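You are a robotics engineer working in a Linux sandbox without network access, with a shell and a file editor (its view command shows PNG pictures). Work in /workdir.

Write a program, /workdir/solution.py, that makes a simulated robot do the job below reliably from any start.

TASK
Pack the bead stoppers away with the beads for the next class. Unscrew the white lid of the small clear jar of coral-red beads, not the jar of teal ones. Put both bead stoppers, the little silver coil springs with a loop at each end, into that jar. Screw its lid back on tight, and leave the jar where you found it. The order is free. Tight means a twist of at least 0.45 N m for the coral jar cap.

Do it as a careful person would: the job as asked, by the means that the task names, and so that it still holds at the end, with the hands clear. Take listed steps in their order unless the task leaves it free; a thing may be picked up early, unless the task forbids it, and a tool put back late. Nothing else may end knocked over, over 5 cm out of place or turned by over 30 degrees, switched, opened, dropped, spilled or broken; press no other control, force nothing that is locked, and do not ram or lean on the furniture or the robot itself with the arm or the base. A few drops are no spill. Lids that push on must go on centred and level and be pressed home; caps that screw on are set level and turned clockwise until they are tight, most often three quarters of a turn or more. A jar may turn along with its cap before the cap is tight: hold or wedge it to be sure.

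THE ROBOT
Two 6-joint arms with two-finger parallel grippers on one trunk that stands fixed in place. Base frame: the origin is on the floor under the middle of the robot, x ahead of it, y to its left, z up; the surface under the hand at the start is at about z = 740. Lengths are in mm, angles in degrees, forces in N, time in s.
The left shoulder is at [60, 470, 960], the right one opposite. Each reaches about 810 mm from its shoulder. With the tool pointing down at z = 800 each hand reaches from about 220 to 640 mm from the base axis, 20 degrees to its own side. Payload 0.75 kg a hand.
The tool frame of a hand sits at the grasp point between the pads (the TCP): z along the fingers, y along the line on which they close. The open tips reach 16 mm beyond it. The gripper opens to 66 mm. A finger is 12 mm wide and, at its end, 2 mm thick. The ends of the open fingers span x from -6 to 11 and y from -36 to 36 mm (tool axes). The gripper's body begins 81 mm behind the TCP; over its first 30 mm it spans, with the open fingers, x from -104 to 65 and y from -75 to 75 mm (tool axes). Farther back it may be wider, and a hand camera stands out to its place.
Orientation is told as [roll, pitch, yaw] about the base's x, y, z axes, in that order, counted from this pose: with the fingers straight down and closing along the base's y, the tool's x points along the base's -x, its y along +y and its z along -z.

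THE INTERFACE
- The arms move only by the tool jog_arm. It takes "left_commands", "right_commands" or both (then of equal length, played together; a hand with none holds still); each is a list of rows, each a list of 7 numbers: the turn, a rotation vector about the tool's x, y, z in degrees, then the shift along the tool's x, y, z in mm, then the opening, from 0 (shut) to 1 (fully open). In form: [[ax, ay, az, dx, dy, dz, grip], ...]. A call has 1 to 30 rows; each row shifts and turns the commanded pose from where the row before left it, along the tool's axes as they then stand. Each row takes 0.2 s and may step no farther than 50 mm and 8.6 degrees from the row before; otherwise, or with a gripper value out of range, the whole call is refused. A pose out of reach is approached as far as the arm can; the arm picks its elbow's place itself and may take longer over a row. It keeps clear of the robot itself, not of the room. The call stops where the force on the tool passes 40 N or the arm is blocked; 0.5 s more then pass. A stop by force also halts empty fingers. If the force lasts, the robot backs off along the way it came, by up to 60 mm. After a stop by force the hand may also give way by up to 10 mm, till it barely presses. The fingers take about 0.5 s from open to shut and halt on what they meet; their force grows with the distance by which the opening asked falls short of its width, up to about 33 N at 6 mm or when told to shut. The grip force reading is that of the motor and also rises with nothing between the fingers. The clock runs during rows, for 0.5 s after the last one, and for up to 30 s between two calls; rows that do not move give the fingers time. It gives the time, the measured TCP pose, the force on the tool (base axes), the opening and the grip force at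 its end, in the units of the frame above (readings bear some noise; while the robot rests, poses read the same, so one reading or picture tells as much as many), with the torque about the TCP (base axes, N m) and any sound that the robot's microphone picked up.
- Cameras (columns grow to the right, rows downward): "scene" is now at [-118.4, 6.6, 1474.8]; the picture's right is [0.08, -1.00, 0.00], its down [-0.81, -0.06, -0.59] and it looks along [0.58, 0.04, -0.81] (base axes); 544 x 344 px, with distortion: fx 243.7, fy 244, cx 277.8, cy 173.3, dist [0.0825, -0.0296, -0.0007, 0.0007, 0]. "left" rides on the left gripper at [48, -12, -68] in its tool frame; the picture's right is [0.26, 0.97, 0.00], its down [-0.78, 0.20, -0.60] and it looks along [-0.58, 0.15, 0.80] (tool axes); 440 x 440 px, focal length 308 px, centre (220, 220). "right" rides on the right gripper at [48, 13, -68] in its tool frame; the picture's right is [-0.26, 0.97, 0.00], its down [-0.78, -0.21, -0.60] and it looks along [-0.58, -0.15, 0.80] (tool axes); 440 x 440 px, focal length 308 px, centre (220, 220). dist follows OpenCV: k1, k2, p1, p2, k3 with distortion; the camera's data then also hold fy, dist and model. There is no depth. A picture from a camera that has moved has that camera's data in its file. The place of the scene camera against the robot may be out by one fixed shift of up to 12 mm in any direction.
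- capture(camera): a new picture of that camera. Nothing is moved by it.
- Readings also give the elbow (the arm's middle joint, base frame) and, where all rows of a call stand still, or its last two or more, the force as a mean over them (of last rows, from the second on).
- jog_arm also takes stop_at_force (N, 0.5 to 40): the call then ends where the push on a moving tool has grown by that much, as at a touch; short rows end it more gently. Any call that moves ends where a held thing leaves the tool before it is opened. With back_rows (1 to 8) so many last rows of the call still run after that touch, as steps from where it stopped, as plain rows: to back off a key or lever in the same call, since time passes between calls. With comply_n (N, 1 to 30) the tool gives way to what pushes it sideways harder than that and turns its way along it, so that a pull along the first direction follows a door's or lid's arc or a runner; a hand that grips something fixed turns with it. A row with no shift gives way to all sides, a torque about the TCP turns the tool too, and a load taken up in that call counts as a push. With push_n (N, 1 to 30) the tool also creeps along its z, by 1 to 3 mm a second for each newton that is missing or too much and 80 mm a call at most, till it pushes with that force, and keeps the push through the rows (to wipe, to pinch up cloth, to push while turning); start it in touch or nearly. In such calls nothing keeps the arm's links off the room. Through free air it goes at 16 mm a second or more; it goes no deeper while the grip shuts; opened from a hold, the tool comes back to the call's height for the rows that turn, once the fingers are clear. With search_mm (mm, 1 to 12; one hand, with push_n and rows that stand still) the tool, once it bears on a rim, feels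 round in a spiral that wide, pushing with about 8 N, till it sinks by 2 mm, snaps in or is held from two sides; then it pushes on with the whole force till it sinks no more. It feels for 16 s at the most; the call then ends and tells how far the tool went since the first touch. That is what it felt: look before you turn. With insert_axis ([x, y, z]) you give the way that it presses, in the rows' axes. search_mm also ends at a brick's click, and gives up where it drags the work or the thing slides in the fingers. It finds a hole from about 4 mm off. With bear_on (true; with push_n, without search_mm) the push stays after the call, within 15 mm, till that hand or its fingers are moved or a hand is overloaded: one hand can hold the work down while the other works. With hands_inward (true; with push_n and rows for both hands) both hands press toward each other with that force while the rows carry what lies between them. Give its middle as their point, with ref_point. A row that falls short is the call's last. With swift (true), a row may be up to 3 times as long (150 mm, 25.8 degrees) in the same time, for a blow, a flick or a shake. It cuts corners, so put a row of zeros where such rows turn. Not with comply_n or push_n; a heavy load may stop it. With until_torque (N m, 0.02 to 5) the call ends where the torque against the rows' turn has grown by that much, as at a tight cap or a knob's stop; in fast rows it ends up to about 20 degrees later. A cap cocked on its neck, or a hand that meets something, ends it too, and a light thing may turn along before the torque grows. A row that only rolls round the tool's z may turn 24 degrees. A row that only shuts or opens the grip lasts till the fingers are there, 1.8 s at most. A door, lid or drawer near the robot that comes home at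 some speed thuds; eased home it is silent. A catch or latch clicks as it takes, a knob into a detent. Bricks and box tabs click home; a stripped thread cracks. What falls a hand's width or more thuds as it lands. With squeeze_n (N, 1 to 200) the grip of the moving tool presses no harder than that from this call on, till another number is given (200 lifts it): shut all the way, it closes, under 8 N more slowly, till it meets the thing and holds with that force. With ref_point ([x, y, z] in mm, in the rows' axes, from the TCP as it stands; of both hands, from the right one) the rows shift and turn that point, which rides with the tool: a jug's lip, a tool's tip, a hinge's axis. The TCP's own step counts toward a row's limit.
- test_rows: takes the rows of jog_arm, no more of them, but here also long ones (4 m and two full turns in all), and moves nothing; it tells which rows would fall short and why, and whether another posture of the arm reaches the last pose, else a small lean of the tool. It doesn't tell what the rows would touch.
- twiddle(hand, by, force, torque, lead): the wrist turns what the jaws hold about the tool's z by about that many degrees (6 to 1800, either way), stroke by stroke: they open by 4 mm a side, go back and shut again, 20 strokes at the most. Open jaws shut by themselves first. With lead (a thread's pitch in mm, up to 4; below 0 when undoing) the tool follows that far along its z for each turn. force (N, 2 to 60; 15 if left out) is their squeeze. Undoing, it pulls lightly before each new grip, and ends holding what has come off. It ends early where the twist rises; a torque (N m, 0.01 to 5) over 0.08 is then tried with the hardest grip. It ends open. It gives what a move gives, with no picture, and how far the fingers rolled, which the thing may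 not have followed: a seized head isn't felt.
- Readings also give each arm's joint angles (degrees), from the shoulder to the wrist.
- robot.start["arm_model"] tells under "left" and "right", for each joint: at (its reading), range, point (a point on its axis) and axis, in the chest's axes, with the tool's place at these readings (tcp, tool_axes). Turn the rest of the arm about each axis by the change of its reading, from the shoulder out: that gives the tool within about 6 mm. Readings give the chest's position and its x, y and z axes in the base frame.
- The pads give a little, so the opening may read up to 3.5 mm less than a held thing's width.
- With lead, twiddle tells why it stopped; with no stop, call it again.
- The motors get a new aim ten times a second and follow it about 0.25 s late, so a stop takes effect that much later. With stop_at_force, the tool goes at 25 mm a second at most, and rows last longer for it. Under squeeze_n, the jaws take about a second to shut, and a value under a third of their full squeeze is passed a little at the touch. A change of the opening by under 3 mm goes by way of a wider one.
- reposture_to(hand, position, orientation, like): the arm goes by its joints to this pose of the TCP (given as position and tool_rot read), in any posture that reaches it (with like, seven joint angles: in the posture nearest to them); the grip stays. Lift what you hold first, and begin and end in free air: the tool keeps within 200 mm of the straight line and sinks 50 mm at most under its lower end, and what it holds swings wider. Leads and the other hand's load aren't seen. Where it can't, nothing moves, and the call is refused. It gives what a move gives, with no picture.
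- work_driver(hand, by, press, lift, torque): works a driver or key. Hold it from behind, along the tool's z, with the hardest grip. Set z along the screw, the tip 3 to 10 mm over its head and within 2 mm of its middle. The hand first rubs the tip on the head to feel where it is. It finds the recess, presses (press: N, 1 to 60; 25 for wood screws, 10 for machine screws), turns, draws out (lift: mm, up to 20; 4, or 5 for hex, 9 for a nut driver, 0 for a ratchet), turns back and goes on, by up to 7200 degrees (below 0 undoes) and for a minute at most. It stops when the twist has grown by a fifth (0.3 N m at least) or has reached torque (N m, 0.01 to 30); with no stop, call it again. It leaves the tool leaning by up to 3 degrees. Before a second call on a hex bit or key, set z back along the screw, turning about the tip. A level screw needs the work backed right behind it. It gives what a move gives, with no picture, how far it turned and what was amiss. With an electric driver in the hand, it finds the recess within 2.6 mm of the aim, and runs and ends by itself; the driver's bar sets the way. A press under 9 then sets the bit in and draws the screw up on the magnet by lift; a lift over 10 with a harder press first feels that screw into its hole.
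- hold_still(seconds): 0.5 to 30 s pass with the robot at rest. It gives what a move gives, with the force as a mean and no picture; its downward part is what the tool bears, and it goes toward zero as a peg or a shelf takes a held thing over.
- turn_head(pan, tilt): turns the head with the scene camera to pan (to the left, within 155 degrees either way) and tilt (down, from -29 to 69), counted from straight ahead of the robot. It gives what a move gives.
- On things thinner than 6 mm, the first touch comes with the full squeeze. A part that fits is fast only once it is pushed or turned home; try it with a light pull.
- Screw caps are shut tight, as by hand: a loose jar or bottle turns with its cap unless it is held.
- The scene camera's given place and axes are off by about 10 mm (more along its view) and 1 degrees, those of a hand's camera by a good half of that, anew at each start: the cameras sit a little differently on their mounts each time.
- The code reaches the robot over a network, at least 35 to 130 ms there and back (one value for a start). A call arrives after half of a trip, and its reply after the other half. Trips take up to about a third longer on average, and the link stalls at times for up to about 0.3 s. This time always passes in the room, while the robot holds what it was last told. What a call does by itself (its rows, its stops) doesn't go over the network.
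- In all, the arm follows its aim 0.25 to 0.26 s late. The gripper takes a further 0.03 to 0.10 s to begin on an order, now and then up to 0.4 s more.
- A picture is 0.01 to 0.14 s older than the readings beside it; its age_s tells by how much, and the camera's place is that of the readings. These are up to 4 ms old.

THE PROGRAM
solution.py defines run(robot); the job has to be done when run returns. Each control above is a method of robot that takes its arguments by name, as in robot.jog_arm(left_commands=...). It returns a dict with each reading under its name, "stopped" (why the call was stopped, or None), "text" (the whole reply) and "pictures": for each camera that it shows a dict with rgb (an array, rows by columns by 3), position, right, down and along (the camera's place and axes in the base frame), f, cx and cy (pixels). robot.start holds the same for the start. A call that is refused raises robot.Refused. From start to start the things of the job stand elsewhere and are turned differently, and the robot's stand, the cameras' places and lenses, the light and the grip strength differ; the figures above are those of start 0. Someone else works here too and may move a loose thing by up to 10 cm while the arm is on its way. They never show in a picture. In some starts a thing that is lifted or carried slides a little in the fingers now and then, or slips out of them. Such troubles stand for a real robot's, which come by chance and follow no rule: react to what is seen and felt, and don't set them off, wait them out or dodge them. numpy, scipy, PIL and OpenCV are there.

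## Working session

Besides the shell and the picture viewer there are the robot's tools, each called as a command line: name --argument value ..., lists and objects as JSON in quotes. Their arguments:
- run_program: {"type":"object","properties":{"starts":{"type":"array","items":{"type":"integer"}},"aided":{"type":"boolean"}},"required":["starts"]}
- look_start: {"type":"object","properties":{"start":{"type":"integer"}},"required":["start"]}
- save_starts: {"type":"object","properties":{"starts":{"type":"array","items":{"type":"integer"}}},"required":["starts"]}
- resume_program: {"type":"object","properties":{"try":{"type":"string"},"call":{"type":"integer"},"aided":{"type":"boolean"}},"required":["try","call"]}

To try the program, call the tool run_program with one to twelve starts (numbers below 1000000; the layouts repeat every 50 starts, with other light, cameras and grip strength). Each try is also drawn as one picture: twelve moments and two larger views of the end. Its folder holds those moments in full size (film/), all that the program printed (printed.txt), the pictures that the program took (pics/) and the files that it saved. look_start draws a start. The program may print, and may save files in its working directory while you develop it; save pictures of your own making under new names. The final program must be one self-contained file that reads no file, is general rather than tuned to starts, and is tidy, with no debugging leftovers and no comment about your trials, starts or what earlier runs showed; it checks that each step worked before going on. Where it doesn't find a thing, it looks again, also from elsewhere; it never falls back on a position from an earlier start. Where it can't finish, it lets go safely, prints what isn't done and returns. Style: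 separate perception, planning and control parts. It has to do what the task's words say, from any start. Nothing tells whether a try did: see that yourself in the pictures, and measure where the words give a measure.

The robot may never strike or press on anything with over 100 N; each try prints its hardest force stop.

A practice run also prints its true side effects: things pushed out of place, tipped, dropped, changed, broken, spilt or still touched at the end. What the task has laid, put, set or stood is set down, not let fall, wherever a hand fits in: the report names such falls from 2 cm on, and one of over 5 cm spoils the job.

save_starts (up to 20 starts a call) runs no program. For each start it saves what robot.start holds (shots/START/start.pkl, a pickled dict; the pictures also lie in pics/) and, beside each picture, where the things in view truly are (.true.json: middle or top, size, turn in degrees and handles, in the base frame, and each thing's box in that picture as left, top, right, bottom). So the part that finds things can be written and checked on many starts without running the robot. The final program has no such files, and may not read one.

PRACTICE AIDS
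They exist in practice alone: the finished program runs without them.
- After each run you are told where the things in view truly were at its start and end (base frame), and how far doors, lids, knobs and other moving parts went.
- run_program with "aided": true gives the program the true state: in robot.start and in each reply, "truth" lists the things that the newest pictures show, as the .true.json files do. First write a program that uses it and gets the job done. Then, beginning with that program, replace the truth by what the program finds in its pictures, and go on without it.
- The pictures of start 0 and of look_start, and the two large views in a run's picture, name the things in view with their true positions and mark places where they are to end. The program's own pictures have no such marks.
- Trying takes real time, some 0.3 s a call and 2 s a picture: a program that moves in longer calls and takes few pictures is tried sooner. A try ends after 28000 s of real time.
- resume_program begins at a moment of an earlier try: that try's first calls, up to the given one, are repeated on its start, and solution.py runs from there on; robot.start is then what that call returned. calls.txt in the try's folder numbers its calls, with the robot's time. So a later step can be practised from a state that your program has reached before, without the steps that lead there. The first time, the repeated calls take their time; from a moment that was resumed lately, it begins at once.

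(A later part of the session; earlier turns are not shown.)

```bash
cd /workdir && cat src/20_perception.py
```

```text
# ---------------------------------------------------------------------------------------------------------------------
# Perception
# ---------------------------------------------------------------------------------------------------------------------

UNSEEN = 0.25                           # what a hidden piece of an outline counts, against one that is confirmed
SIGHT = unit(np.array([0.0, -0.25, 1.0]))       # a hand camera's line of sight that passes well clear of the fingers


def stated_camera(picture):
    return Pose(picture["position"], turn(turn_vector(np.array([picture[k] for k in ("right", "down", "along")]).T)))


class View:
    """A picture with its camera's pose and, for a hand camera, the tool's pose and opening."""

    def __init__(self, picture, camera, tool=None, opening=None):
        self.rgb = np.asarray(picture["rgb"], np.float32)
        self.camera, self.tool, self.opening = camera, tool, opening
        self.focal = np.array([picture["f"], picture.get("fy", picture["f"])])
        self.centre = np.array([picture["cx"], picture["cy"]]) - 0.5
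        self.distortion = picture.get("dist")
        self.size = np.array(self.rgb.shape[1::-1])

    def project(self, points):
        local = self.camera.inward(points)
        return self.centre + self.focal * local[..., :2] / np.maximum(local[..., 2:], 1.0)

    def ray(self, pixel):
        plane = (np.asarray(pixel, float) - self.centre) / self.focal
        if self.distortion is not None:
            plane = cv2.undistortPoints(plane.reshape(1, 1, 2), np.eye(3), np.asarray(self.distortion)).ravel()
        return self.camera.R @ np.r_[plane, 1.0]

    def at_height(self, pixel, z):
        ray = self.ray(pixel)
        return self.camera.p + ray * (z - self.camera.p[2]) / min(ray[2], -1e-6)

    def sighted(self, z):
        """The point at height z that the camera is aimed at."""
        return self.at_height(self.project(self.camera.outward(100 * SIGHT)), z)

    def depth(self, point):
        return self.camera.inward(point)[2]

    def covered_by(self, points):
        """True at the pixels that the convex body of these points covers."""
        hull = cv2.convexHull(np.clip(self.project(points), -9000, 9000).round().astype(np.int32))
        return cv2.fillConvexPoly(np.zeros(self.rgb.shape[:2], np.uint8), hull, 1) > 0

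    def clear_mask(self, margin=4):
        """True at the pixels that are off the picture's border and not covered by the own fingers."""
        hidden = np.ones(self.rgb.shape[:2], np.uint8)
        hidden[1:-1, 1:-1] = 0
        if self.tool is not None:
            for side in (-1, 1):
                hidden |= self.covered_by(self.tool.outward(finger_corners(self.opening, side)))
        return cv2.dilate(hidden, np.ones((2 * margin + 1,) * 2, np.uint8)) == 0

    def vivid(self):
        """The picture with its colours stressed, for outlines that show in hue alone."""
        return self.rgb + 2 * blurred(self.rgb - self.rgb.mean(2, keepdims=True), 0.8)


def sample(image, pixels):
    """The image's values at (column, row) places, interpolated."""
    if image.ndim == 3:
        return np.stack([sample(image[..., c], pixels) for c in range(image.shape[2])], -1)
    return map_coordinates(image, [pixels[..., 1], pixels[..., 0]], order=1, mode="constant")


def blurred(image, sigma):
    return cv2.GaussianBlur(image.astype(np.float32), (0, 0), sigma)


def locate_edges(image, pixels, normals, reach):
    """The strongest edge within reach along each normal, and its step across two pixels."""
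    offsets = np.arange(-reach - 1, reach + 1.01, 0.25)
    profile = sample(image, pixels[:, None] + offsets[None, :, None] * normals[:, None])
    step = profile[:, 8:] - profile[:, :-8]
    step = np.linalg.norm(step, axis=2) if image.ndim == 3 else step
    offsets = offsets[4:-4]
    peak = (step * (1 - 0.3 * (offsets / reach) ** 2)).argmax(1)
    strength = step[np.arange(len(peak)), peak]
    weight = np.clip(step - 0.7 * strength[:, None], 0, None) * (np.abs(offsets - offsets[peak, None]) < 2)
    return pixels + normals * ((weight @ offsets) / (weight.sum(1) + 1e-9))[:, None], strength


# --- The hand cameras' mounts ----------------------------------------------------------------------------------------

def finger_section(opening, side, back):
    """Corners of a finger's cross-section, that far back from its tip: near outer, near inner, far inner, far outer."""
    near, far = TIP_NEAR_X + NEAR_SLOPE * back, TIP_FAR_X - FAR_SLOPE * back
    inner, outer = opening / 2 + INNER_SLOPE * back, opening / 2 + TIP_THICKNESS + OUTER_SLOPE * back
    z = TIP_Z - back
    return np.array([[near, side * outer, z], [near, side * inner, z], [far, side * inner, z], [far, side * outer, z]])


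def finger_corners(opening, side):
    return np.vstack([finger_section(opening, side, back) for back in (0, 62)])


def finger_outline(opening, count):
    """Points along the three outline edges of each fingertip, and the side of the finger of each edge."""
    along = np.linspace(0.12, 0.88, count)[:, None]
    edges, sides = [], []
    for side in (-1, 1):
        tip, middle, base = (finger_section(opening, side, back) for back in (0, 22, 35))
        for a, b in ((middle[0], tip[0]), (tip[1], tip[2]), (tip[2], base[2])):
            edges.append(a + along * (b - a))
            sides.append(side)
    return np.array(edges), np.array(sides)


def calibrate_mount(picture, stated_mount, opening):
    """The camera's pose in the tool frame, fitted to the outline of the open fingers; None if they don't show."""
    view = View(picture, stated_mount)
    grey = view.rgb.mean(2)
    edges, sides = finger_outline(opening, 10)

    def mount(x):
        return Pose(stated_mount.p + x[:3], turn(x[3:]) @ stated_mount.R)

    def outline(x):
        view.camera = mount(x)
        pixels = view.project(edges)
        normals = unit(pixels[:, -1] - pixels[:, 0])[:, ::-1] * [-1, 1] * sides[:, None]
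        return pixels.reshape(-1, 2), np.repeat(normals, edges.shape[1], 0)

    normals = outline(np.zeros(6))[1][::3]
    darkness = blurred(grey < 0.5 * np.percentile(grey, 75), 2.5)
    shifts = np.array(list(itertools.product(np.arange(-21, 22, 1.5), repeat=3)))
    pixels = view.project(edges.reshape(-1, 3)[::3] - shifts[:, None])
    contrast = sample(darkness, pixels - 4 * normals) - sample(darkness, pixels + 4 * normals)
    x = np.r_[shifts[contrast.mean(1).argmax()], 0, 0, 0]
    for reach in (9, 5, 3, 3):
        pixels, normals = outline(x)
        found, strength = locate_edges(grey, pixels, normals, reach)
        seen = (strength > 20) & np.all((pixels > 4) & (pixels < view.size - 5), 1)

        def misses(x):
            pixels, normals = outline(x)
            return ((pixels - found) * normals).sum(1)

        x = least_squares(lambda x: np.r_[misses(x)[seen] / 0.3, x[:3] / 6, x[3:] / 0.4], x, loss="soft_l1").x
    return mount(x) if np.mean(seen & (np.abs(misses(x)) < 0.8)) > 0.75 else None


# --- The jar and its lid ---------------------------------------------------------------------------------------------

def coral_mask(view):
    rgb = blurred(view.rgb, 0.8)
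    red, green, blue = np.log(rgb + 8).transpose(2, 0, 1)
    return (red - green - 0.9 * np.abs(green - blue) > 0.13) & (rgb[..., 0] > 40) & view.clear_mask(1)


def coral_patches(view, z):
    """The coral patches that have about the size of a jar's beads, as place at height z and pixels; likeliest first."""
    mask = cv2.morphologyEx(coral_mask(view).astype(np.uint8), cv2.MORPH_CLOSE, np.ones((5, 5), np.uint8))
    count, labels, stats, centres = cv2.connectedComponentsWithStats(mask)
    patches = []
    for label in range(1, count):
        area, point = stats[label, cv2.CC_STAT_AREA], view.at_height(centres[label], z)
        share = area * (view.depth(point) / view.focal[0]) ** 2 / (np.pi * JAR_RADIUS ** 2)
        if area >= 8 and 0.08 < share < 2.0 and view.ray(centres[label])[2] < -0.2:
            patches.append((abs(np.log(share / 0.7)), point, np.argwhere(labels == label)[:, ::-1]))
    return [patch[1:] for patch in sorted(patches, key=lambda patch: patch[0])]


def nearest_beads(view, guess):
    """The middle of the largest coral patch, as far from the camera as the guess; the guess if there is none."""
    count, _, stats, centres = cv2.connectedComponentsWithStats((blurred(coral_mask(view), 4) > 0.5).astype(np.uint8))
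    if count < 2:
        return guess
    return view.camera.p + view.ray(centres[1 + stats[1:, cv2.CC_STAT_AREA].argmax()]) * view.depth(guess)


def ring(radius, count=48):
    angles = np.linspace(0, 2 * np.pi, count, endpoint=False)
    return radius * np.c_[np.cos(angles), np.sin(angles), np.zeros(count)]


def cylinder(centre, radius, heights):
    return np.vstack([centre + ring(radius) + UP * height for height in heights])


def fit_beads(view, guess, pixels, free_axes, most_scatter):
    """The middle of the beads, from the sides and the foot of their pixels; None if these don't fit a jar of them."""
    down = bearing(view.project(guess - UP * 10) - view.project(guess))
    angles = np.radians(down + np.arange(-100, 101, 10))
    directions = np.array([np.cos(angles), np.sin(angles)])
    extents, scale = (pixels @ directions).max(0), view.depth(guess) / view.focal[0]

    def misses(shift):
        outline = view.project(cylinder(guess + shift @ free_axes, BEADS_RADIUS, (-9, 7)))
        return ((outline @ directions).max(0) - extents) * scale

    fit = least_squares(misses, np.zeros(len(free_axes)), loss="soft_l1", f_scale=0.8)
    return guess + fit.x @ free_axes if np.median(np.abs(fit.fun)) < most_scatter else None


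def locate_beads(view, guess, spread):
    """The middle of the beads as seen from above, at the guess's height; None if they don't show."""
    near = [patch for patch in coral_patches(view, guess[2]) if np.linalg.norm(patch[0] - guess) < spread]
    if not near:
        return None
    return fit_beads(view, *max(near, key=lambda patch: len(patch[1])), np.eye(3)[:2], 3.0)


def locate_beads_beside(view, guess):
    """The middle of the beads as seen from close beside the jar, within 10 mm of the guess; else None."""
    mask = coral_mask(view) & view.covered_by(cylinder(guess, BEADS_RADIUS + 4, (-17, 12)))
    pixels = np.argwhere(cv2.morphologyEx(mask.astype(np.uint8), cv2.MORPH_OPEN, np.ones((9, 9), np.uint8)))[:, ::-1]
    beads = fit_beads(view, guess, pixels, np.eye(3), 0.8) if len(pixels) else None
    return beads if beads is not None and np.linalg.norm(beads - guess) < 10 else None


def changed_area(before, after):
    """How many square mm within the open jar look different in two like views, each given with its beads' middle."""
    (old_view, old_beads), (view, beads) = before, after
    old_shades, shades = (np.log(blurred(seen.rgb, 0.8) + 10) for seen in (old_view, view))
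    inside = view.covered_by(cylinder(beads, BEADS_RADIUS - 1, (8, 40))) & view.clear_mask()
    offsets = np.argwhere(inside)[:, ::-1] - view.project(beads + UP * 12)

    def changes(x):
        pixels = old_view.project(old_beads + UP * 12) + x[:2] + offsets + offsets @ [[x[2], x[3]], [-x[3], x[2]]] / 50
        change = shades[inside] - sample(old_shades, pixels)
        return change - np.median(change, 0)

    alignment = least_squares(lambda x: changes(x)[::3].ravel(), np.zeros(4), loss="cauchy", f_scale=0.08).x
    return (np.abs(changes(alignment)).max(1) > 0.25).sum() * (view.depth(beads + UP * 20) / view.focal[0]) ** 2


class Lid:
    """The lid's middle and its axis (out of its top), with the share of its outline that the picture confirmed."""

    def __init__(self, centre, axis=UP, support=0.0):
        self.centre, self.axis, self.support = np.array(centre, float), unit(np.array(axis, float)), support

    def rims(self):
        circle = ring(1.0, 120) @ turn_onto(UP, self.axis).T
        top = LID_HEIGHT / 2
        profile = ((LID_RADIUS, -top), (LID_RADIUS, top - LID_BEVEL), (LID_RADIUS - LID_BEVEL, top))
        return np.vstack([self.centre + radius * circle + height * self.axis for radius, height in profile])

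    def outline(self, view, count=90):
        """Evenly spread pixels along the lid's silhouette, and their outward normals."""
        hull = cv2.convexHull(view.project(self.rims()).astype(np.float32))[:, 0].astype(float)
        hull = np.vstack([hull, hull[:1]])
        length = np.r_[0, np.cumsum(np.linalg.norm(np.diff(hull, axis=0), axis=1))]
        spots = (np.arange(count) + 0.5) * length[-1] / count
        pixels = np.c_[np.interp(spots, length, hull[:, 0]), np.interp(spots, length, hull[:, 1])]
        normals = unit(np.diff(hull, axis=0)[np.searchsorted(length, spots) - 1])[:, ::-1] * [1, -1]
        return pixels, normals * np.sign(((pixels - pixels.mean(0)) * normals).sum(1, keepdims=True))

    def seen_from(self, pose):
        return Lid(pose.inward(self.centre), pose.R.T @ self.axis, self.support)

    def carried_by(self, pose):
        return Lid(pose.outward(self.centre), pose.R @ self.axis, self.support)


def edge_maps(view, count):
    """For each of count directions, how clearly an edge crosses it at each pixel; a low mark at hidden pixels."""
    smooth = blurred(view.rgb, 1.5)
    across, down = (cv2.Sobel(smooth, cv2.CV_32F, dx, 1 - dx) / 8 for dx in (1, 0))
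    clear = view.clear_mask() & (smooth.min(2) > 40)
    directions = ring(1.0, 2 * count)[:count].astype(np.float32)
    slopes = [np.linalg.norm(c * across + s * down, axis=2) for c, s, _ in directions]
    return [np.where(clear, np.clip((slopes[k] - slopes[k - count // 2]) / 7, -0.2, 1), UNSEEN) for k in range(count)]


def search_lid(view, guess, spread, tilt_spread):
    """Poses near the guess at which the lid's silhouette meets many edges: the best first, and no two alike."""
    depth, middle = view.depth(guess.centre), view.project(guess.centre)
    radius = int(min(spread * view.focal[0] / depth, 150)) + 2
    pad, width = 2 * radius + 2, 2 * radius + 1
    maps = [np.pad(edges, pad, constant_values=UNSEEN) for edges in edge_maps(view, 12)]
    tilts = [np.zeros(3), *ring(0.7 * tilt_spread, 4) @ turn_onto(UP, guess.axis).T]
    step = max(0.01, 1.5 * depth / (LID_RADIUS * view.focal[0]))
    scales = np.exp(np.arange(-spread / depth, spread / depth + step / 2, step))
    found = []
    for tilt, scale in itertools.product(tilts, scales):
        lid = Lid(view.camera.p + (guess.centre - view.camera.p) * scale, turn(tilt) @ guess.axis)
        pixels, normals = lid.outline(view, 60)
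        bins = np.round(np.arctan2(normals[:, 1], normals[:, 0]) / np.pi * 12).astype(int) % 12
        corners = np.clip(pixels.round(), -radius - 1, view.size + radius).astype(int) + pad - radius
        votes = sum(maps[k][row:row + width, column:column + width] for (column, row), k in zip(corners, bins))
        shift = np.array(np.unravel_index(votes.argmax(), votes.shape)[::-1]) - radius
        found.append(Lid(view.camera.p + view.ray(middle + shift) * depth * scale, lid.axis, votes.max() / len(pixels)))
    distinct, alike = [], np.array([3, 3, 0.05 * depth])
    for lid in sorted(found, key=lambda lid: -lid.support):
        if all(np.linalg.norm(view.camera.R.T @ (lid.centre - other.centre) / alike) > 1 for other in distinct):
            distinct.append(lid)
    return distinct


def refine_lid(view, guess, tilt_spread):
    """The lid's pose fitted to the edges near the guess's silhouette."""
    clear = view.clear_mask().astype(np.float32)
    sideways = turn_onto(UP, guess.axis)[:, :2]

    def lid(x):
        return Lid(guess.centre + x[:3], turn(sideways @ x[3:]) @ guess.axis)

    x = np.zeros(5)
    for reach in (6, 4, 3, 2):
        pixels, normals = lid(x).outline(view)
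        found, strength = locate_edges(view.vivid, pixels, normals, reach)
        visible = sample(clear, pixels) > 0.9
        seen = visible & (strength > 10)
        if seen.sum() < 20:
            return Lid(guess.centre, guess.axis)

        def misses(x):
            return (view.project(lid(x).rims()) @ normals.T).max(0) - (found * normals).sum(1)

        x = least_squares(lambda x: np.r_[misses(x)[seen] / (0.12 * reach), x[:3] / 30, x[3:] / tilt_spread], x,
                          loss="cauchy").x
    fitted, confirmed = lid(x), seen & (np.abs(misses(x)) < 0.9)
    white_on_white = visible & ~confirmed & (sample(view.rgb, pixels + normals).min(1) > 225)
    fitted.support = confirmed.sum() / max(visible.sum() - 0.7 * white_on_white.sum(), 45)
    return fitted


def is_white(view, lid):
    """Whether what lies within the lid's silhouette is pale and nearly colourless."""
    pixels, _ = lid.outline(view, 30)
    inner = np.vstack([pixels.mean(0) + share * (pixels - pixels.mean(0)) for share in (0.5, 0.85)])
    colours = sample(view.rgb, inner[sample(view.clear_mask().astype(np.float32), inner) > 0.9])
    return len(colours) > 10 and np.percentile(colours.min(1) / (colours.max(1) + 1), 80) > 0.68


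def find_lid(view, guess, spread, tilt_spread=5.0, least_support=0.78):
    """The white lid near the guess, or None. spread is one length, or three: away from the camera, sideways and up."""
    def near(lid):
        off = (lid.centre - guess.centre) @ turn(UP * bearing(guess.centre - view.camera.p))
        tilt = angle_between(lid.axis, guess.axis)
        return np.all(np.abs(off) < 1.5 * np.array(spread) + 3) and tilt < 2 * tilt_spread + 3

    if view.depth(guess.centre) < 40:
        return None
    best = Lid(guess.centre, guess.axis)
    for start in list(filter(near, search_lid(view, guess, np.max(spread), tilt_spread)))[:8]:
        if np.max(spread) > 15:
            start = next(filter(near, search_lid(view, start, 7, tilt_spread / 2)), start)
        lid = refine_lid(view, refine_lid(view, start, tilt_spread), tilt_spread)
        from_below = (view.camera.p - lid.centre) @ lid.axis < 0
        if near(lid) and lid.support > best.support and (from_below or is_white(view, lid)):
            best = lid
        if best.support > 0.88:
            break
    return best if best.support > least_support else None
```

```bash
cd /workdir && cat dev/t_n1.py dev/t_f1.py dev/t_f4.py dev/lib.py dev/probe_drops.py; ls dev; ls *.pkl
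```

```text
from lib import *
from multiprocessing import Pool
cv2.setNumThreads(1)
exec(open('new_stoppers.py').read())
C=pickle.load(open('close.pkl','rb'))
def mk(l): return View(dict(rgb=l['rgb'],f=l['f'],cx=220,cy=220),Pose(*l['cam']),Pose(*l['tool']),l['opening'])
def one(i):
    c=C[i]; t=time.process_time(); r=track_stopper(mk(c['l']),Stopper(*c['g'],1),c['spread']); return i,time.process_time()-t,r
def draw(i,r,txt=''):
    c=C[i]; v=mk(c['l']); p=r.centre if r else c['g'][0]; u=np.clip(v.project(p),80,360).astype(int)
    pts=[] if r is None else [np.vstack([stopper_outline(r.heading,r.roll)[0],*stopper_outline(r.heading,r.roll)[1]])[::2]+r.centre]
    im=cv2.resize(pic(v,pts,2,(u[0]-80,u[1]-80,u[0]+80,u[1]+80)),(266,266),interpolation=cv2.INTER_AREA)
    cv2.putText(im,f"{c['name'][1:].replace('start','')} {c['v']} t{c['tilt']} "+(f"r{r.roll:.0f} {r.score:.2f} e{wrapped(r.heading-(c['yaw'] or 0),180):.0f}" if r else 'None')+txt,(3,12),0,0.42,(0,0,255),1); return im
def report(R):
    for name,sel in (('flat',lambda t:t is not None and (t<10 or t>170)),('90',lambda t:t==90),('133',lambda t:t==133)):
        S=[(C[i],r) for i,_,r in R if sel(C[i]['tilt'])]
        ok=[(c,r) for c,r in S if r]
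        if not ok: continue
        e=np.array([abs(wrapped(r.heading-c['yaw'],180)) for c,r in ok]); eo=np.array([abs(wrapped(c['old'][1]-c['yaw'],180)) if c['old'] else 90 for c,r in S])
        print(name,len(S),'none',len(S)-len(ok),'head',np.percentile(e,[50,90,98,100]),'>15:',(e>15).sum(),'old',np.percentile(eo,[50,90,98]),(eo>15).sum(),'score',np.percentile([r.score*100 for c,r in ok],[0,2,10,50]),'rolls',[sum(r.roll==x for c,r in ok) for x in RESTING_ROLLS])
        d=np.array([Pose(*c['l']['tool']).R.T@(r.centre-c['old'][0]) for c,r in ok if c['old']]); print('   vs old',np.median(d,0),np.percentile(np.abs(d),90,axis=0),'z',np.percentile([r.centre[2] for c,r in ok],[0,5,50,95,100]))
    print('absent',[r and round(float(r.score),2) for i,_,r in R if C[i]['tilt'] is None],'time',np.mean([r[1] for r in R]))
hard=[i for i,c in enumerate(C) if c['tilt'] is None or 10<c['tilt']<170 or c['old'] is None or c['old'][2]<0.165 or abs(wrapped(c['old'][1]-c['yaw'],180))>12]
some=sorted(set(hard)|set(range(0,len(C),12)))
if __name__=='__main__':
    for a in sys.argv[2:]: K[a.split('=')[0]]=float(a.split('=')[1])
    with Pool(2) as P: R=P.map(one,some if sys.argv[1]=='some' else range(len(C)),4)
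    pickle.dump(R,open('close_new.pkl','wb')); report(R)
    bad=sorted(R,key=lambda x:-99 if x[2] is None else x[2].score*100-abs(wrapped(x[2].heading-(C[x[0]]['yaw'] or 0),180))/2)
    show([draw(i,r) for i,_,r in bad[:24]],6)
from lib import *
from multiprocessing import Pool
cv2.setNumThreads(1)
old_find=find_stoppers
exec(open('new_stoppers.py').read())
F=pickle.load(open('far.pkl','rb'))
def mk(l): return View(dict(rgb=l['rgb'],f=l['f'],cx=220,cy=220),Pose(*l['cam']),Pose(*l['tool']),l['opening'])
def one(k):
    l=F[k]; v=mk(l); c=v.sighted(TABLE_Z+COIL_RADIUS); t=time.process_time()
    f=find_stoppers(v,c,l['half'],0.0); return k,f,time.process_time()-t
if __name__=='__main__':
    for a in sys.argv[2:]: K[a.split('=')[0]]=float(a.split('=')[1])
    with Pool(2) as P: R=P.map(one,range(0,len(F),int(sys.argv[1])),4)
    pickle.dump(R,open('far_new.pkl','wb')); print(np.mean([r[2] for r in R]),np.mean([len(r[1]) for r in R]))
from t_f1 import Stopper
from t_f2 import *
pos,neg,missed=label(R); P=[s for s in pos if s.plain]
g=lambda s:s.score-1.0*s.detail['around']
allf={k:f for k,f,_ in R}
def bright(s):
    v=mk(F[s.k]); u=np.clip(v.project(s.centre),20,420).astype(int); w=np.median(v.rgb[u[1]-20:u[1]+20,u[0]-20:u[0]+20].reshape(-1,3),0); return w[0]
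N=[s for s in neg if g(s)>0.015 and not any(o is not s and g(o)>max(g(s),0.06) and np.linalg.norm(o.place-s.place)<25 for o in allf[s.k])]
for s in N+P: s.b=bright(s)
print('bright pos',np.percentile([s.b for s in P],[0,1,5,50]),'neg',np.percentile([s.b for s in N],[5,10,25,50]))
real=lambda s:s.detail['around']<0.025 and s.detail['least']>0.17 and s.detail['mean']>0.25
X=[s for s in N if s.b>70 and real(s)]
N=[s for s in N if s.b>70 and not real(s)]
print(len(N),len(X))
def tab(S,n):
    for s in S[:n]: print('  ',F[s.k]['name'],F[s.k]['i'],getattr(s,'t',{}).get('tilt'),s.roll,round(s.size,2),{k:round(float(v)*100,1) for k,v in s.detail.items()})
print('top neg'); tab(sorted(N,key=g)[::-1],14)
print('weak pos'); tab([s for s in sorted(P,key=g) if g(s)>0.05],16)
for fl in (0.01,0.02,0.04):
  for side in (0.5,1.0):
    for w in (1,1.5,2,2.5):
        h=lambda s:np.sqrt(max((1-side)*s.detail['mean']+side*s.detail['least'],0)*max((s.detail['l1']+s.detail['l2'])/2*.5+.5*s.detail['l1']+fl,0))-w*s.detail['around']
        p=np.array([h(s) for s in P]); pe=np.array([h(s) for s in P if s.t['tilt'] in (90,133)]); n=np.sort([h(s) for s in N])[::-1]
        print(fl,side,w,'neg',n[[0,2,10]]*100,'pos',np.percentile(p*100,[2,5,10]),'rolled',np.percentile(pe*100,[3,10,25]),'lost',(p<n[0]+0.008).sum())
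h=lambda s:np.sqrt(max(s.detail['least'],0)*max((s.detail['l1']+s.detail['l2'])/2*.5+.5*s.detail['l1']+0.03,0))-1.5*s.detail['around']
show([crop(s.k,s.centre,f"X {h(s):.3f}") for s in sorted(X,key=h)[:16]]+[crop(s.k,s.centre,f"F {h(s):.3f}") for s in sorted(N,key=h)[::-1][:16]],8)
import sys,pickle,json,time,glob
exec(''.join(open('/workdir/src/'+f).read() for f in ('10_head.py','20_perception.py','25_stoppers.py','30_planning.py')))
np.set_printoptions(suppress=True,linewidth=200,precision=1)
def load(run):
    V=[]
    for l in pickle.load(open(glob.glob(f'/workdir/runs/{run}/views.pkl')[0],'rb')):
        v=View(dict(rgb=l['rgb'],f=l['f'],cx=220,cy=220),Pose(*l['cam']),Pose(*l['tool']),l['opening']); v.l=l; V.append(v)
    return V
def true(v,name): return [t for t in (v.l['truth'] or []) if t['name']==name]
def circle(c,r,n=60):
    a=np.linspace(0,2*np.pi,n,endpoint=False); return c+r*np.c_[np.cos(a),np.sin(a),0*a]
def pic(v,pts=(),sc=2,crop=None):
    im=cv2.resize(v.rgb.astype(np.uint8),None,fx=sc,fy=sc,interpolation=cv2.INTER_CUBIC)
    for P,col in zip(pts,[(0,160,0),(0,0,255),(255,0,255),(0,200,200)]*3):
        for u in np.atleast_2d(v.project(P)): cv2.circle(im,tuple(np.round((u+.5)*sc-.5).astype(int)),1,col,-1)
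    return im if crop is None else im[int(crop[1]*sc):int(crop[3]*sc),int(crop[0]*sc):int(crop[2]*sc)]
def show(ims,cols):
    ims=list(ims)
    while len(ims)%cols: ims.append(0*ims[0])
    cv2.imwrite('/workdir/pics/m.png',np.vstack([np.hstack(ims[i:i+cols]) for i in range(0,len(ims),cols)])[...,::-1])


_IGNORE = []
_fs = find_stoppers
def find_stoppers(view, centre, half_width, least_score, alone=True):
    found = _fs(view, centre, half_width, least_score, alone)
    return [s for s in found if not alone or all(np.linalg.norm((s.centre - p)[:2]) > 42 for p in _IGNORE)]
def _drop_on_way(arm, jar, rng):
    arm.renew_aim()
    target = jar.front_pose
    path = plan_low_way(arm.kinematics, arm.joints, arm.as_read(target), jar.centre)
    if path is None:
        arm.rise(); path = arm.kinematics.sweep(arm.joints, arm.kinematics.posture(arm.as_read(target)))
    k = max(0, len(path) - int(rng.integers(*BACK)))
    play = arm.play
    def opened(rows, **o):
        rows = [list(r) for r in rows]
        for r in rows[k:]: r[6] = 0.45
        return play(rows, **o)
    arm.play = opened
    try: arm._follow(path)
    finally: del arm.play
    arm.set_grip(FULL_OPENING); arm.rise()
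    return arm.kinematics.forward(path[min(k + 1, len(path) - 1)]).p
def _seen(v0):
    return [t for l in LOG[v0:] for t in l['truth'] or [] if 'stopper' in t['name'] and all(np.linalg.norm((np.array(t['centre']) - p)[:2]) > 3 for p in _IGNORE)]
def _do(job):
    left, right, jar = job.left, job.right, job.jar; rig = jar.rig
    for arm in (left, right):
        arm.renew_aim(); arm.calibrate_camera()
    job.packer.note(left.look(), half_width=220)
    attempt(jar.take_hold, undo=jar.let_go); jar.let_go(); right.stand_aside(jar.centre)
    true_jar = lambda: np.array([t['centre'] for l in LOG for t in l['truth'] or [] if t['name'] == 'coral bead jar'][-1])
    rng = np.random.default_rng(int(jar.centre[0] * 1000))
    load = job.packer.fetch()
    firsts = [np.array(t['centre']) for t in _seen(0)]
    _IGNORE[:] = [p for p in firsts if np.linalg.norm((p - left.pose.p)[:2]) > 25][:1]
    spare = list(_IGNORE)
    for n in range(DROPS):
        if load is None: break
        at = _drop_on_way(left, jar, rng)
        for p in (job.packer, job.helper): p.hints, p.examined, p.given_up, p.misjudged = [], [], [], None
        v0, j0 = len(LOG), true_jar()
        note('## DROP', n, at)
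        left.swing(jar.front_pose)
        job.packer.hints = [np.r_[at[:2], 744.7]]
        load, how = job.packer.fetch(), 'left'
        if load is None:
            how = 'right'
            if job.pass_over(): load = job.packer.fetch()
        seen = _seen(v0)
        line = f"drop {n} {seen and ((np.array(seen[0]['centre']) - j0).round().astype(int).tolist(), int(seen[0]['yaw']), seen[0]['tilt'])} {how if load is not None else 'LOST'} views {v0}+{len(LOG) - v0} jar moved {np.linalg.norm(true_jar() - j0):.0f}"
        note('## OUTCOME', line); print(line)
        if load is None and spare:
            _IGNORE[:] = [np.array(seen[-1]['centre'])] if seen else []
            right.swing_joints(right.rest_joints)
            job.packer.hints, job.packer.given_up, spare = spare, [], []
            load = job.packer.fetch()
DROPS, BACK = 6, (3, 10)
Job.do = _do
calls.py
cams.pkl
change.pkl
close.pkl
close_new.pkl
crops.py
dbg.py
drop.pkl
ev.sh
exp1.py
exp2.py
exp3.py
exp4.py
far.pkl
far_new.pkl
far_old.pkl
fingerfit.py
fingerfit2.py
fric.pkl
lib.py
lidset.pkl
lidset2.pkl
mk_close.py
mk_drop.py
mk_far.py
mk_lidset.py
mk_lidset2.py
model30.py
mont.py
new_stoppers.py
pnp.py
probe_break.py
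probe_close.py
probe_curve.py
probe_drops.py
probe_lib.py
probe_none.py
probe_state.py
probe_up.py
sheet.py
st_rows.npy
t1.py
t2.py
t3.py
t4.py
t5.py
t6.py
t_197.py
t_204.py
t_a.py
t_ac.py
t_b.py
t_bead.py
t_c.py
t_c90.py
t_cap.py
t_cap2.py
t_cap3.py
t_carry.py
t_change.py
t_change2.py
t_change_data.py
t_cover.py
t_cover2.py
t_d.py
t_d1.py
t_d2.py
t_d3.py
t_depth.py
t_depth2.py
t_drop.py
t_e.py
t_edge.py
t_edge2.py
t_f.py
t_f1.py
t_f2.py
t_f3.py
t_f4.py
t_find.py
t_fric.py
t_fric2.py
t_fric3.py
t_fric4.py
t_hard.py
t_id.py
t_land.py
t_lidall.py
t_liddrop.py
t_lids.py
t_lidset.py
t_low.py
t_n1.py
t_n2.py
t_n3.py
t_near.py
t_over.py
t_peek.py
t_pinch.py
t_plan.py
t_press.py
t_reachmap.py
t_relay.py
t_retry.py
t_scene.py
t_settle.sh
t_side.py
t_sing.py
t_st.py
t_st2.py
t_st3.py
t_st4.py
t_sweep.py
t_trk.py
t_trk2.py
t_trk3.py
t_wind.py
t_x.py
trace.py
trk.pkl
trk3.out
trk_new.pkl
vw.pyls: cannot access '*.pkl': No such file or directory
```

```bash
cd /workdir/dev && cat t_f2.py t_f3.py mk_far.py && python3 t_f4.py 2>&1 | tail -62
```

```text
from t_f1 import *
R=pickle.load(open('far_new.pkl','rb'))
def label(R):
    pos,neg,missed=[],[],[]
    for k,f,_ in R:
        l=F[k]; v=mk(l); c=v.sighted(744.7); used=set()
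        for t in l['truth']:
            p=np.array(t['centre']); q=v.at_height(v.project(p),744.7); u=v.project(p)
            near=sorted([j for j,s in enumerate(f) if np.linalg.norm((s.place-q)[:2])<48 and j not in used],key=lambda j:-f[j].score)[:1]; used|=set(near)
            if p[2]>752: continue
            plain=np.abs(p-c).max()<l['half']-30 and u.min()>25 and u.max()<415 and v.clear_mask(14)[int(u[1]),int(u[0])] and v.depth(p)<360
            if near: f[near[0]].t=t; f[near[0]].k=k; f[near[0]].plain=plain; pos.append(f[near[0]])
            elif plain: missed.append((k,p))
        for j,s in enumerate(f):
            if j not in used: s.k=k; neg.append(s)
    return pos,neg,missed
def crop(k,p,txt):
    l=F[k]; u=np.clip(mk(l).project(p),50,390).astype(int)
    im=cv2.resize(l['rgb'][u[1]-50:u[1]+50,u[0]-50:u[0]+50],(200,200),interpolation=cv2.INTER_CUBIC); cv2.putText(im,f"{l['name'][1:].replace('start','')} {l['i']} {txt}",(3,12),0,0.42,(0,0,255),1); return im
if __name__=='__main__':
    pos,neg,missed=label(R); P=[s for s in pos if s.plain]; print(len(pos),len(P),len(neg),len(missed))
    for key in ('mean','least','l1','l2','around','around_med'):
        print(key,np.percentile([s.detail[key]*100 for s in P],[1,5,25,50,75,95,99]),np.percentile([s.detail[key]*100 for s in neg if s.score>0.07],[1,5,25,50,75,95,99]))
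    for w in (0,0.5,1,1.5):
        g=lambda s:s.score-w*s.detail['around']
        p=np.array([g(s) for s in P]); n=np.sort([g(s) for s in neg])[::-1]
        print(w,'pos',np.percentile(p*100,[1,2,5,10,50]),'neg',n[[0,2,5,10,20,50]]*100)
    g=lambda s:s.score-1.0*s.detail['around']
    show([crop(k,p,'missed') for k,p in missed[:8]]+[crop(s.k,s.centre,f"t{s.t['tilt']} {g(s):.3f}") for s in sorted(P,key=g)[:24-len(missed[:8])]]+[crop(s.k,s.centre,f"FALSE {g(s):.3f}") for s in sorted(neg,key=g)[::-1][:24]],8)
from t_f1 import Stopper
from t_f2 import *
pos,neg,missed=label(R); P=[s for s in pos if s.plain]
g=lambda s:s.score-1.0*s.detail['around']
show([crop(s.k,s.centre,f"F {g(s):.3f}") for s in sorted(neg,key=g)[::-1][24:72]],8)
def ranks(k):
    l=F[k]; v=mk(l); p=Patch(v,v.sighted(744.7),l['half']+25,1.0,level=True); out=[]
    a=p.blobs(l['half'],30)
    sm=blurred(p.coil,2.5); n=sm.shape[0]
    blob=sm-blurred(p.coil,8)-1.0*blurred(p.clutter,14)
    blob*=p.on_wood&(np.abs(p.plane.inward(p.points)).max(2)<=l['half'])
    b=[];vals=[]
    while len(b)<30 and blob.max()>0.0:
        vals.append(blob.max()); b.append(p.points[np.unravel_index(blob.argmax(),blob.shape)]); blob[np.linalg.norm(p.points-b[-1],axis=2)<11]=0
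    for s in pos:
        if s.k==k and g(s)>0.05:
            ra=next((j for j,x in enumerate(a) if np.linalg.norm(x-s.place)<5),99); rb=next((j for j,x in enumerate(b) if np.linalg.norm(x-s.place)<5),99)
            out.append((ra,rb,vals[rb] if rb<99 else 0,sum(np.array(vals)>0.05)))
    return out
with Pool(2) as Pl: X=np.array(sum(Pl.map(ranks,range(0,len(F),2),8),[]))
print(len(X),np.percentile(X[:,0],[50,90,97,99,100]),np.percentile(X[:,1],[50,90,97,99,100]),np.percentile(X[:,2]*100,[0,1,5,50]),np.percentile(X[:,3],[50,90,100]))
h=np.array([abs(wrapped(s.heading-s.t['yaw'],180)) for s in P if g(s)>0.06]); print('heading',np.percentile(h,[50,90,97,99,100]))
from lib import *
import re,os
F=[]
for d in sorted(glob.glob('/workdir/runs/0[4-6]*_start*')):
    if not (os.path.exists(d+'/views.pkl') and os.path.exists(d+'/trace.txt')): continue
    L=pickle.load(open(d+'/views.pkl','rb'))
    if not any(l['truth'] for l in L): continue
    ids=[int(m[1]) for line in open(d+'/trace.txt') if (m:=re.match(r'\d+ note .* v(\d+)',line))]
    for n,i in enumerate(ids):
        l=dict(L[i]); T=l['truth'] or []
        l['others']=[t for t in T if 'stopper' not in t['name']]; l['truth']=[t for t in T if 'stopper' in t['name']]; l['name']=os.path.basename(d); l['i']=i; l['half']=220 if i==0 else 160
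        F.append(l)
pickle.dump(F,open('far.pkl','wb'))
import collections; print(len(F),collections.Counter(l['name'][:3] for l in F))
bright pos [126.  129.3 141.  183. ] neg [ 60.1  80.  181.  210. ]
995 4
top neg
   060_start204 27 None 105.0 1.02 {'mean': 30.8, 'least': 16.8, 'l1': 4.4, 'l2': 6.0, 'around': 1.9, 'around_med': 0.5}
   050_start157 27 None 105.0 1.02 {'mean': 18.5, 'least': 11.3, 'l1': 3.9, 'l2': 5.2, 'around': 3.0, 'around_med': 0.1}
   061_start15 35 None 105.0 1.02 {'mean': 20.3, 'least': 10.5, 'l1': 4.2, 'l2': 4.6, 'around': 3.3, 'around_med': 0.0}
   050_start157 27 None 105.0 1.02 {'mean': 18.3, 'least': 11.3, 'l1': 4.0, 'l2': 4.8, 'around': 3.1, 'around_med': 0.0}
   053_start178 0 None 105.0 1.02 {'mean': 22.8, 'least': 14.9, 'l1': 2.8, 'l2': 3.5, 'around': 3.0, 'around_med': 0.1}
   045_start150 18 None 105.0 0.98 {'mean': 20.0, 'least': 13.0, 'l1': 3.5, 'l2': 4.9, 'around': 3.1, 'around_med': 0.0}
   048_start95 17 None 105.0 1.02 {'mean': 17.4, 'least': 9.2, 'l1': 3.7, 'l2': 5.0, 'around': 2.8, 'around_med': 0.3}
   051_start169 18 None 105.0 0.98 {'mean': 19.9, 'least': 11.0, 'l1': 3.9, 'l2': 3.9, 'around': 3.0, 'around_med': 0.2}
   048_start90 33 None 105.0 0.98 {'mean': 18.8, 'least': 12.0, 'l1': 4.5, 'l2': 4.6, 'around': 3.6, 'around_med': 0.0}
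   053_start180 0 None 242.0 1.02 {'mean': 14.6, 'least': 8.5, 'l1': 3.8, 'l2': 4.0, 'around': 2.2, 'around_med': 0.0}
   061_start48 53 None 242.0 1.02 {'mean': 20.6, 'least': 14.8, 'l1': 3.2, 'l2': 4.0, 'around': 3.7, 'around_med': 0.0}
   060_start46 34 None 242.0 1.06 {'mean': 39.0, 'least': 21.7, 'l1': 0.4, 'l2': 4.1, 'around': 3.1, 'around_med': 0.0}
   061_start4 32 None 242.0 1.02 {'mean': 22.6, 'least': 9.9, 'l1': 3.4, 'l2': 5.0, 'around': 3.8, 'around_med': 0.0}
   048_start93 92 None 242.0 1.02 {'mean': 18.8, 'least': 11.7, 'l1': 3.6, 'l2': 3.8, 'around': 3.4, 'around_med': 0.1}
weak pos
   061_start15 74 133 242.0 1.02 {'mean': 32.4, 'least': 24.0, 'l1': 0.7, 'l2': 6.6, 'around': 4.2, 'around_med': 2.4}
   061_start48 48 180 105.0 1.02 {'mean': 13.0, 'least': 7.2, 'l1': 3.1, 'l2': 3.2, 'around': 1.0, 'around_med': 0.0}
   061_start43 32 90 105.0 0.98 {'mean': 27.2, 'least': 8.8, 'l1': 3.2, 'l2': 4.8, 'around': 2.9, 'around_med': 1.9}
   061_start31 25 90 105.0 0.98 {'mean': 29.8, 'least': 18.3, 'l1': 3.2, 'l2': 4.3, 'around': 3.9, 'around_med': 3.3}
   061_start48 53 180 195.0 1.02 {'mean': 36.9, 'least': 29.5, 'l1': 2.4, 'l2': 6.3, 'around': 5.3, 'around_med': 0.7}
   061_start43 23 90 105.0 1.02 {'mean': 25.4, 'least': 19.5, 'l1': 3.5, 'l2': 5.2, 'around': 3.7, 'around_med': 1.4}
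   061_start22 38 180 105.0 1.02 {'mean': 38.7, 'least': 34.3, 'l1': 0.9, 'l2': 2.1, 'around': 2.2, 'around_med': 0.1}
   061_start31 34 90 105.0 0.98 {'mean': 24.5, 'least': 11.9, 'l1': 4.1, 'l2': 4.2, 'around': 2.4, 'around_med': 0.3}
   061_start31 27 90 242.0 1.02 {'mean': 30.0, 'least': 20.8, 'l1': 2.5, 'l2': 3.2, 'around': 2.6, 'around_med': 2.2}
   060_start3 60 0 105.0 1.02 {'mean': 32.6, 'least': 24.3, 'l1': 3.2, 'l2': 3.2, 'around': 3.8, 'around_med': 2.1}
   061_start48 52 180 195.0 1.06 {'mean': 37.3, 'least': 27.6, 'l1': 3.7, 'l2': 4.5, 'around': 4.7, 'around_med': 3.2}
   061_start43 24 90 242.0 1.02 {'mean': 29.5, 'least': 18.4, 'l1': 2.8, 'l2': 4.0, 'around': 2.6, 'around_med': 1.5}
   051_start166 23 0 195.0 1.02 {'mean': 37.5, 'least': 32.0, 'l1': 3.5, 'l2': 3.7, 'around': 5.3, 'around_med': 0.0}
   061_start43 30 90 105.0 0.98 {'mean': 30.6, 'least': 16.2, 'l1': 3.9, 'l2': 5.8, 'around': 3.3, 'around_med': 1.6}
   048_start93 90 133 242.0 1.02 {'mean': 26.7, 'least': 22.8, 'l1': 2.1, 'l2': 2.6, 'around': 1.3, 'around_med': 0.1}
   060_start3 10 0 105.0 1.02 {'mean': 28.4, 'least': 26.3, 'l1': 3.3, 'l2': 3.9, 'around': 3.4, 'around_med': 1.7}
0.01 0.5 1 neg [9.8 5.9 5.3] pos [ 6.5  8.1 10.1] rolled [6.4 7.5 9.8] lost 58
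0.01 0.5 1.5 neg [8.9 4.3 3.8] pos [4.7 6.6 9.1] rolled [4.7 6.2 8.9] lost 58
0.01 0.5 2 neg [7.9 3.1 2.7] pos [2.6 5.  7.9] rolled [3.  4.9 7.8] lost 57
0.01 0.5 2.5 neg [7.  3.  1.9] pos [0.6 3.6 6.9] rolled [1.1 3.6 7. ] lost 63
0.01 1.0 1 neg [7.9 4.8 4.3] pos [5.2 7.3 9.3] rolled [5.1 6.1 9.1] lost 31
0.01 1.0 1.5 neg [7.  3.3 2.9] pos [3.5 5.7 8.4] rolled [3.1 4.8 8.2] lost 39
0.01 1.0 2 neg [6.1 2.8 1.8] pos [1.2 4.2 7.4] rolled [1.2 3.5 7.1] lost 43
0.01 1.0 2.5 neg [5.1 2.8 1. ] pos [-0.9  2.5  6.1] rolled [-0.8  2.2  6.1] lost 45
0.02 0.5 1 neg [10.8  6.7  6.2] pos [ 7.6  9.3 11.3] rolled [ 7.5  8.7 11.1] lost 56
0.02 0.5 1.5 neg [9.9 5.2 4.7] pos [ 5.6  7.9 10.3] rolled [ 5.7  7.2 10.2] lost 54
0.02 0.5 2 neg [8.9 4.  3.6] pos [3.7 6.5 9.3] rolled [4.  5.9 9.2] lost 54
0.02 0.5 2.5 neg [8.  3.9 2.7] pos [1.6 4.6 8.3] rolled [2.1 4.6 8.4] lost 58
0.02 1.0 1 neg [8.8 5.6 5.2] pos [ 6.1  8.4 10.5] rolled [ 6.1  7.2 10.2] lost 29
0.02 1.0 1.5 neg [7.8 4.1 3.7] pos [4.5 6.9 9.5] rolled [4.1 5.9 9.3] lost 36
0.02 1.0 2 neg [6.9 3.6 2.7] pos [2.3 5.3 8.5] rolled [2.1 4.6 8.2] lost 41
0.02 1.0 2.5 neg [5.9 3.6 1.7] pos [0.2 3.5 7.3] rolled [0.1 3.2 7.2] lost 43
0.04 0.5 1 neg [12.6  9.   8.2] pos [ 9.5 11.3 13.4] rolled [ 9.4 10.6 13.2] lost 44
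0.04 0.5 1.5 neg [11.6  7.2  6.6] pos [ 7.5 10.  12.4] rolled [ 7.5  9.1 12.3] lost 47
0.04 0.5 2 neg [10.7  6.5  5.4] pos [ 5.7  8.3 11.3] rolled [ 5.8  7.8 11.3] lost 48
0.04 0.5 2.5 neg [9.7 5.5 4.6] pos [ 3.5  6.4 10.1] rolled [ 4.   6.5 10.5] lost 50
0.04 1.0 1 neg [10.2  7.6  7.2] pos [ 7.8 10.5 12.5] rolled [ 7.7  8.8 12.2] lost 28
0.04 1.0 1.5 neg [9.3 6.1 5.5] pos [ 6.   8.9 11.4] rolled [ 5.9  7.7 11.3] lost 31
0.04 1.0 2 neg [8.4 5.3 4.3] pos [ 4.2  7.2 10.5] rolled [ 3.8  6.4 10.2] lost 37
0.04 1.0 2.5 neg [7.4 5.1 3.5] pos [1.9 5.2 9.2] rolled [1.8 5.  9.2] lost 39
```

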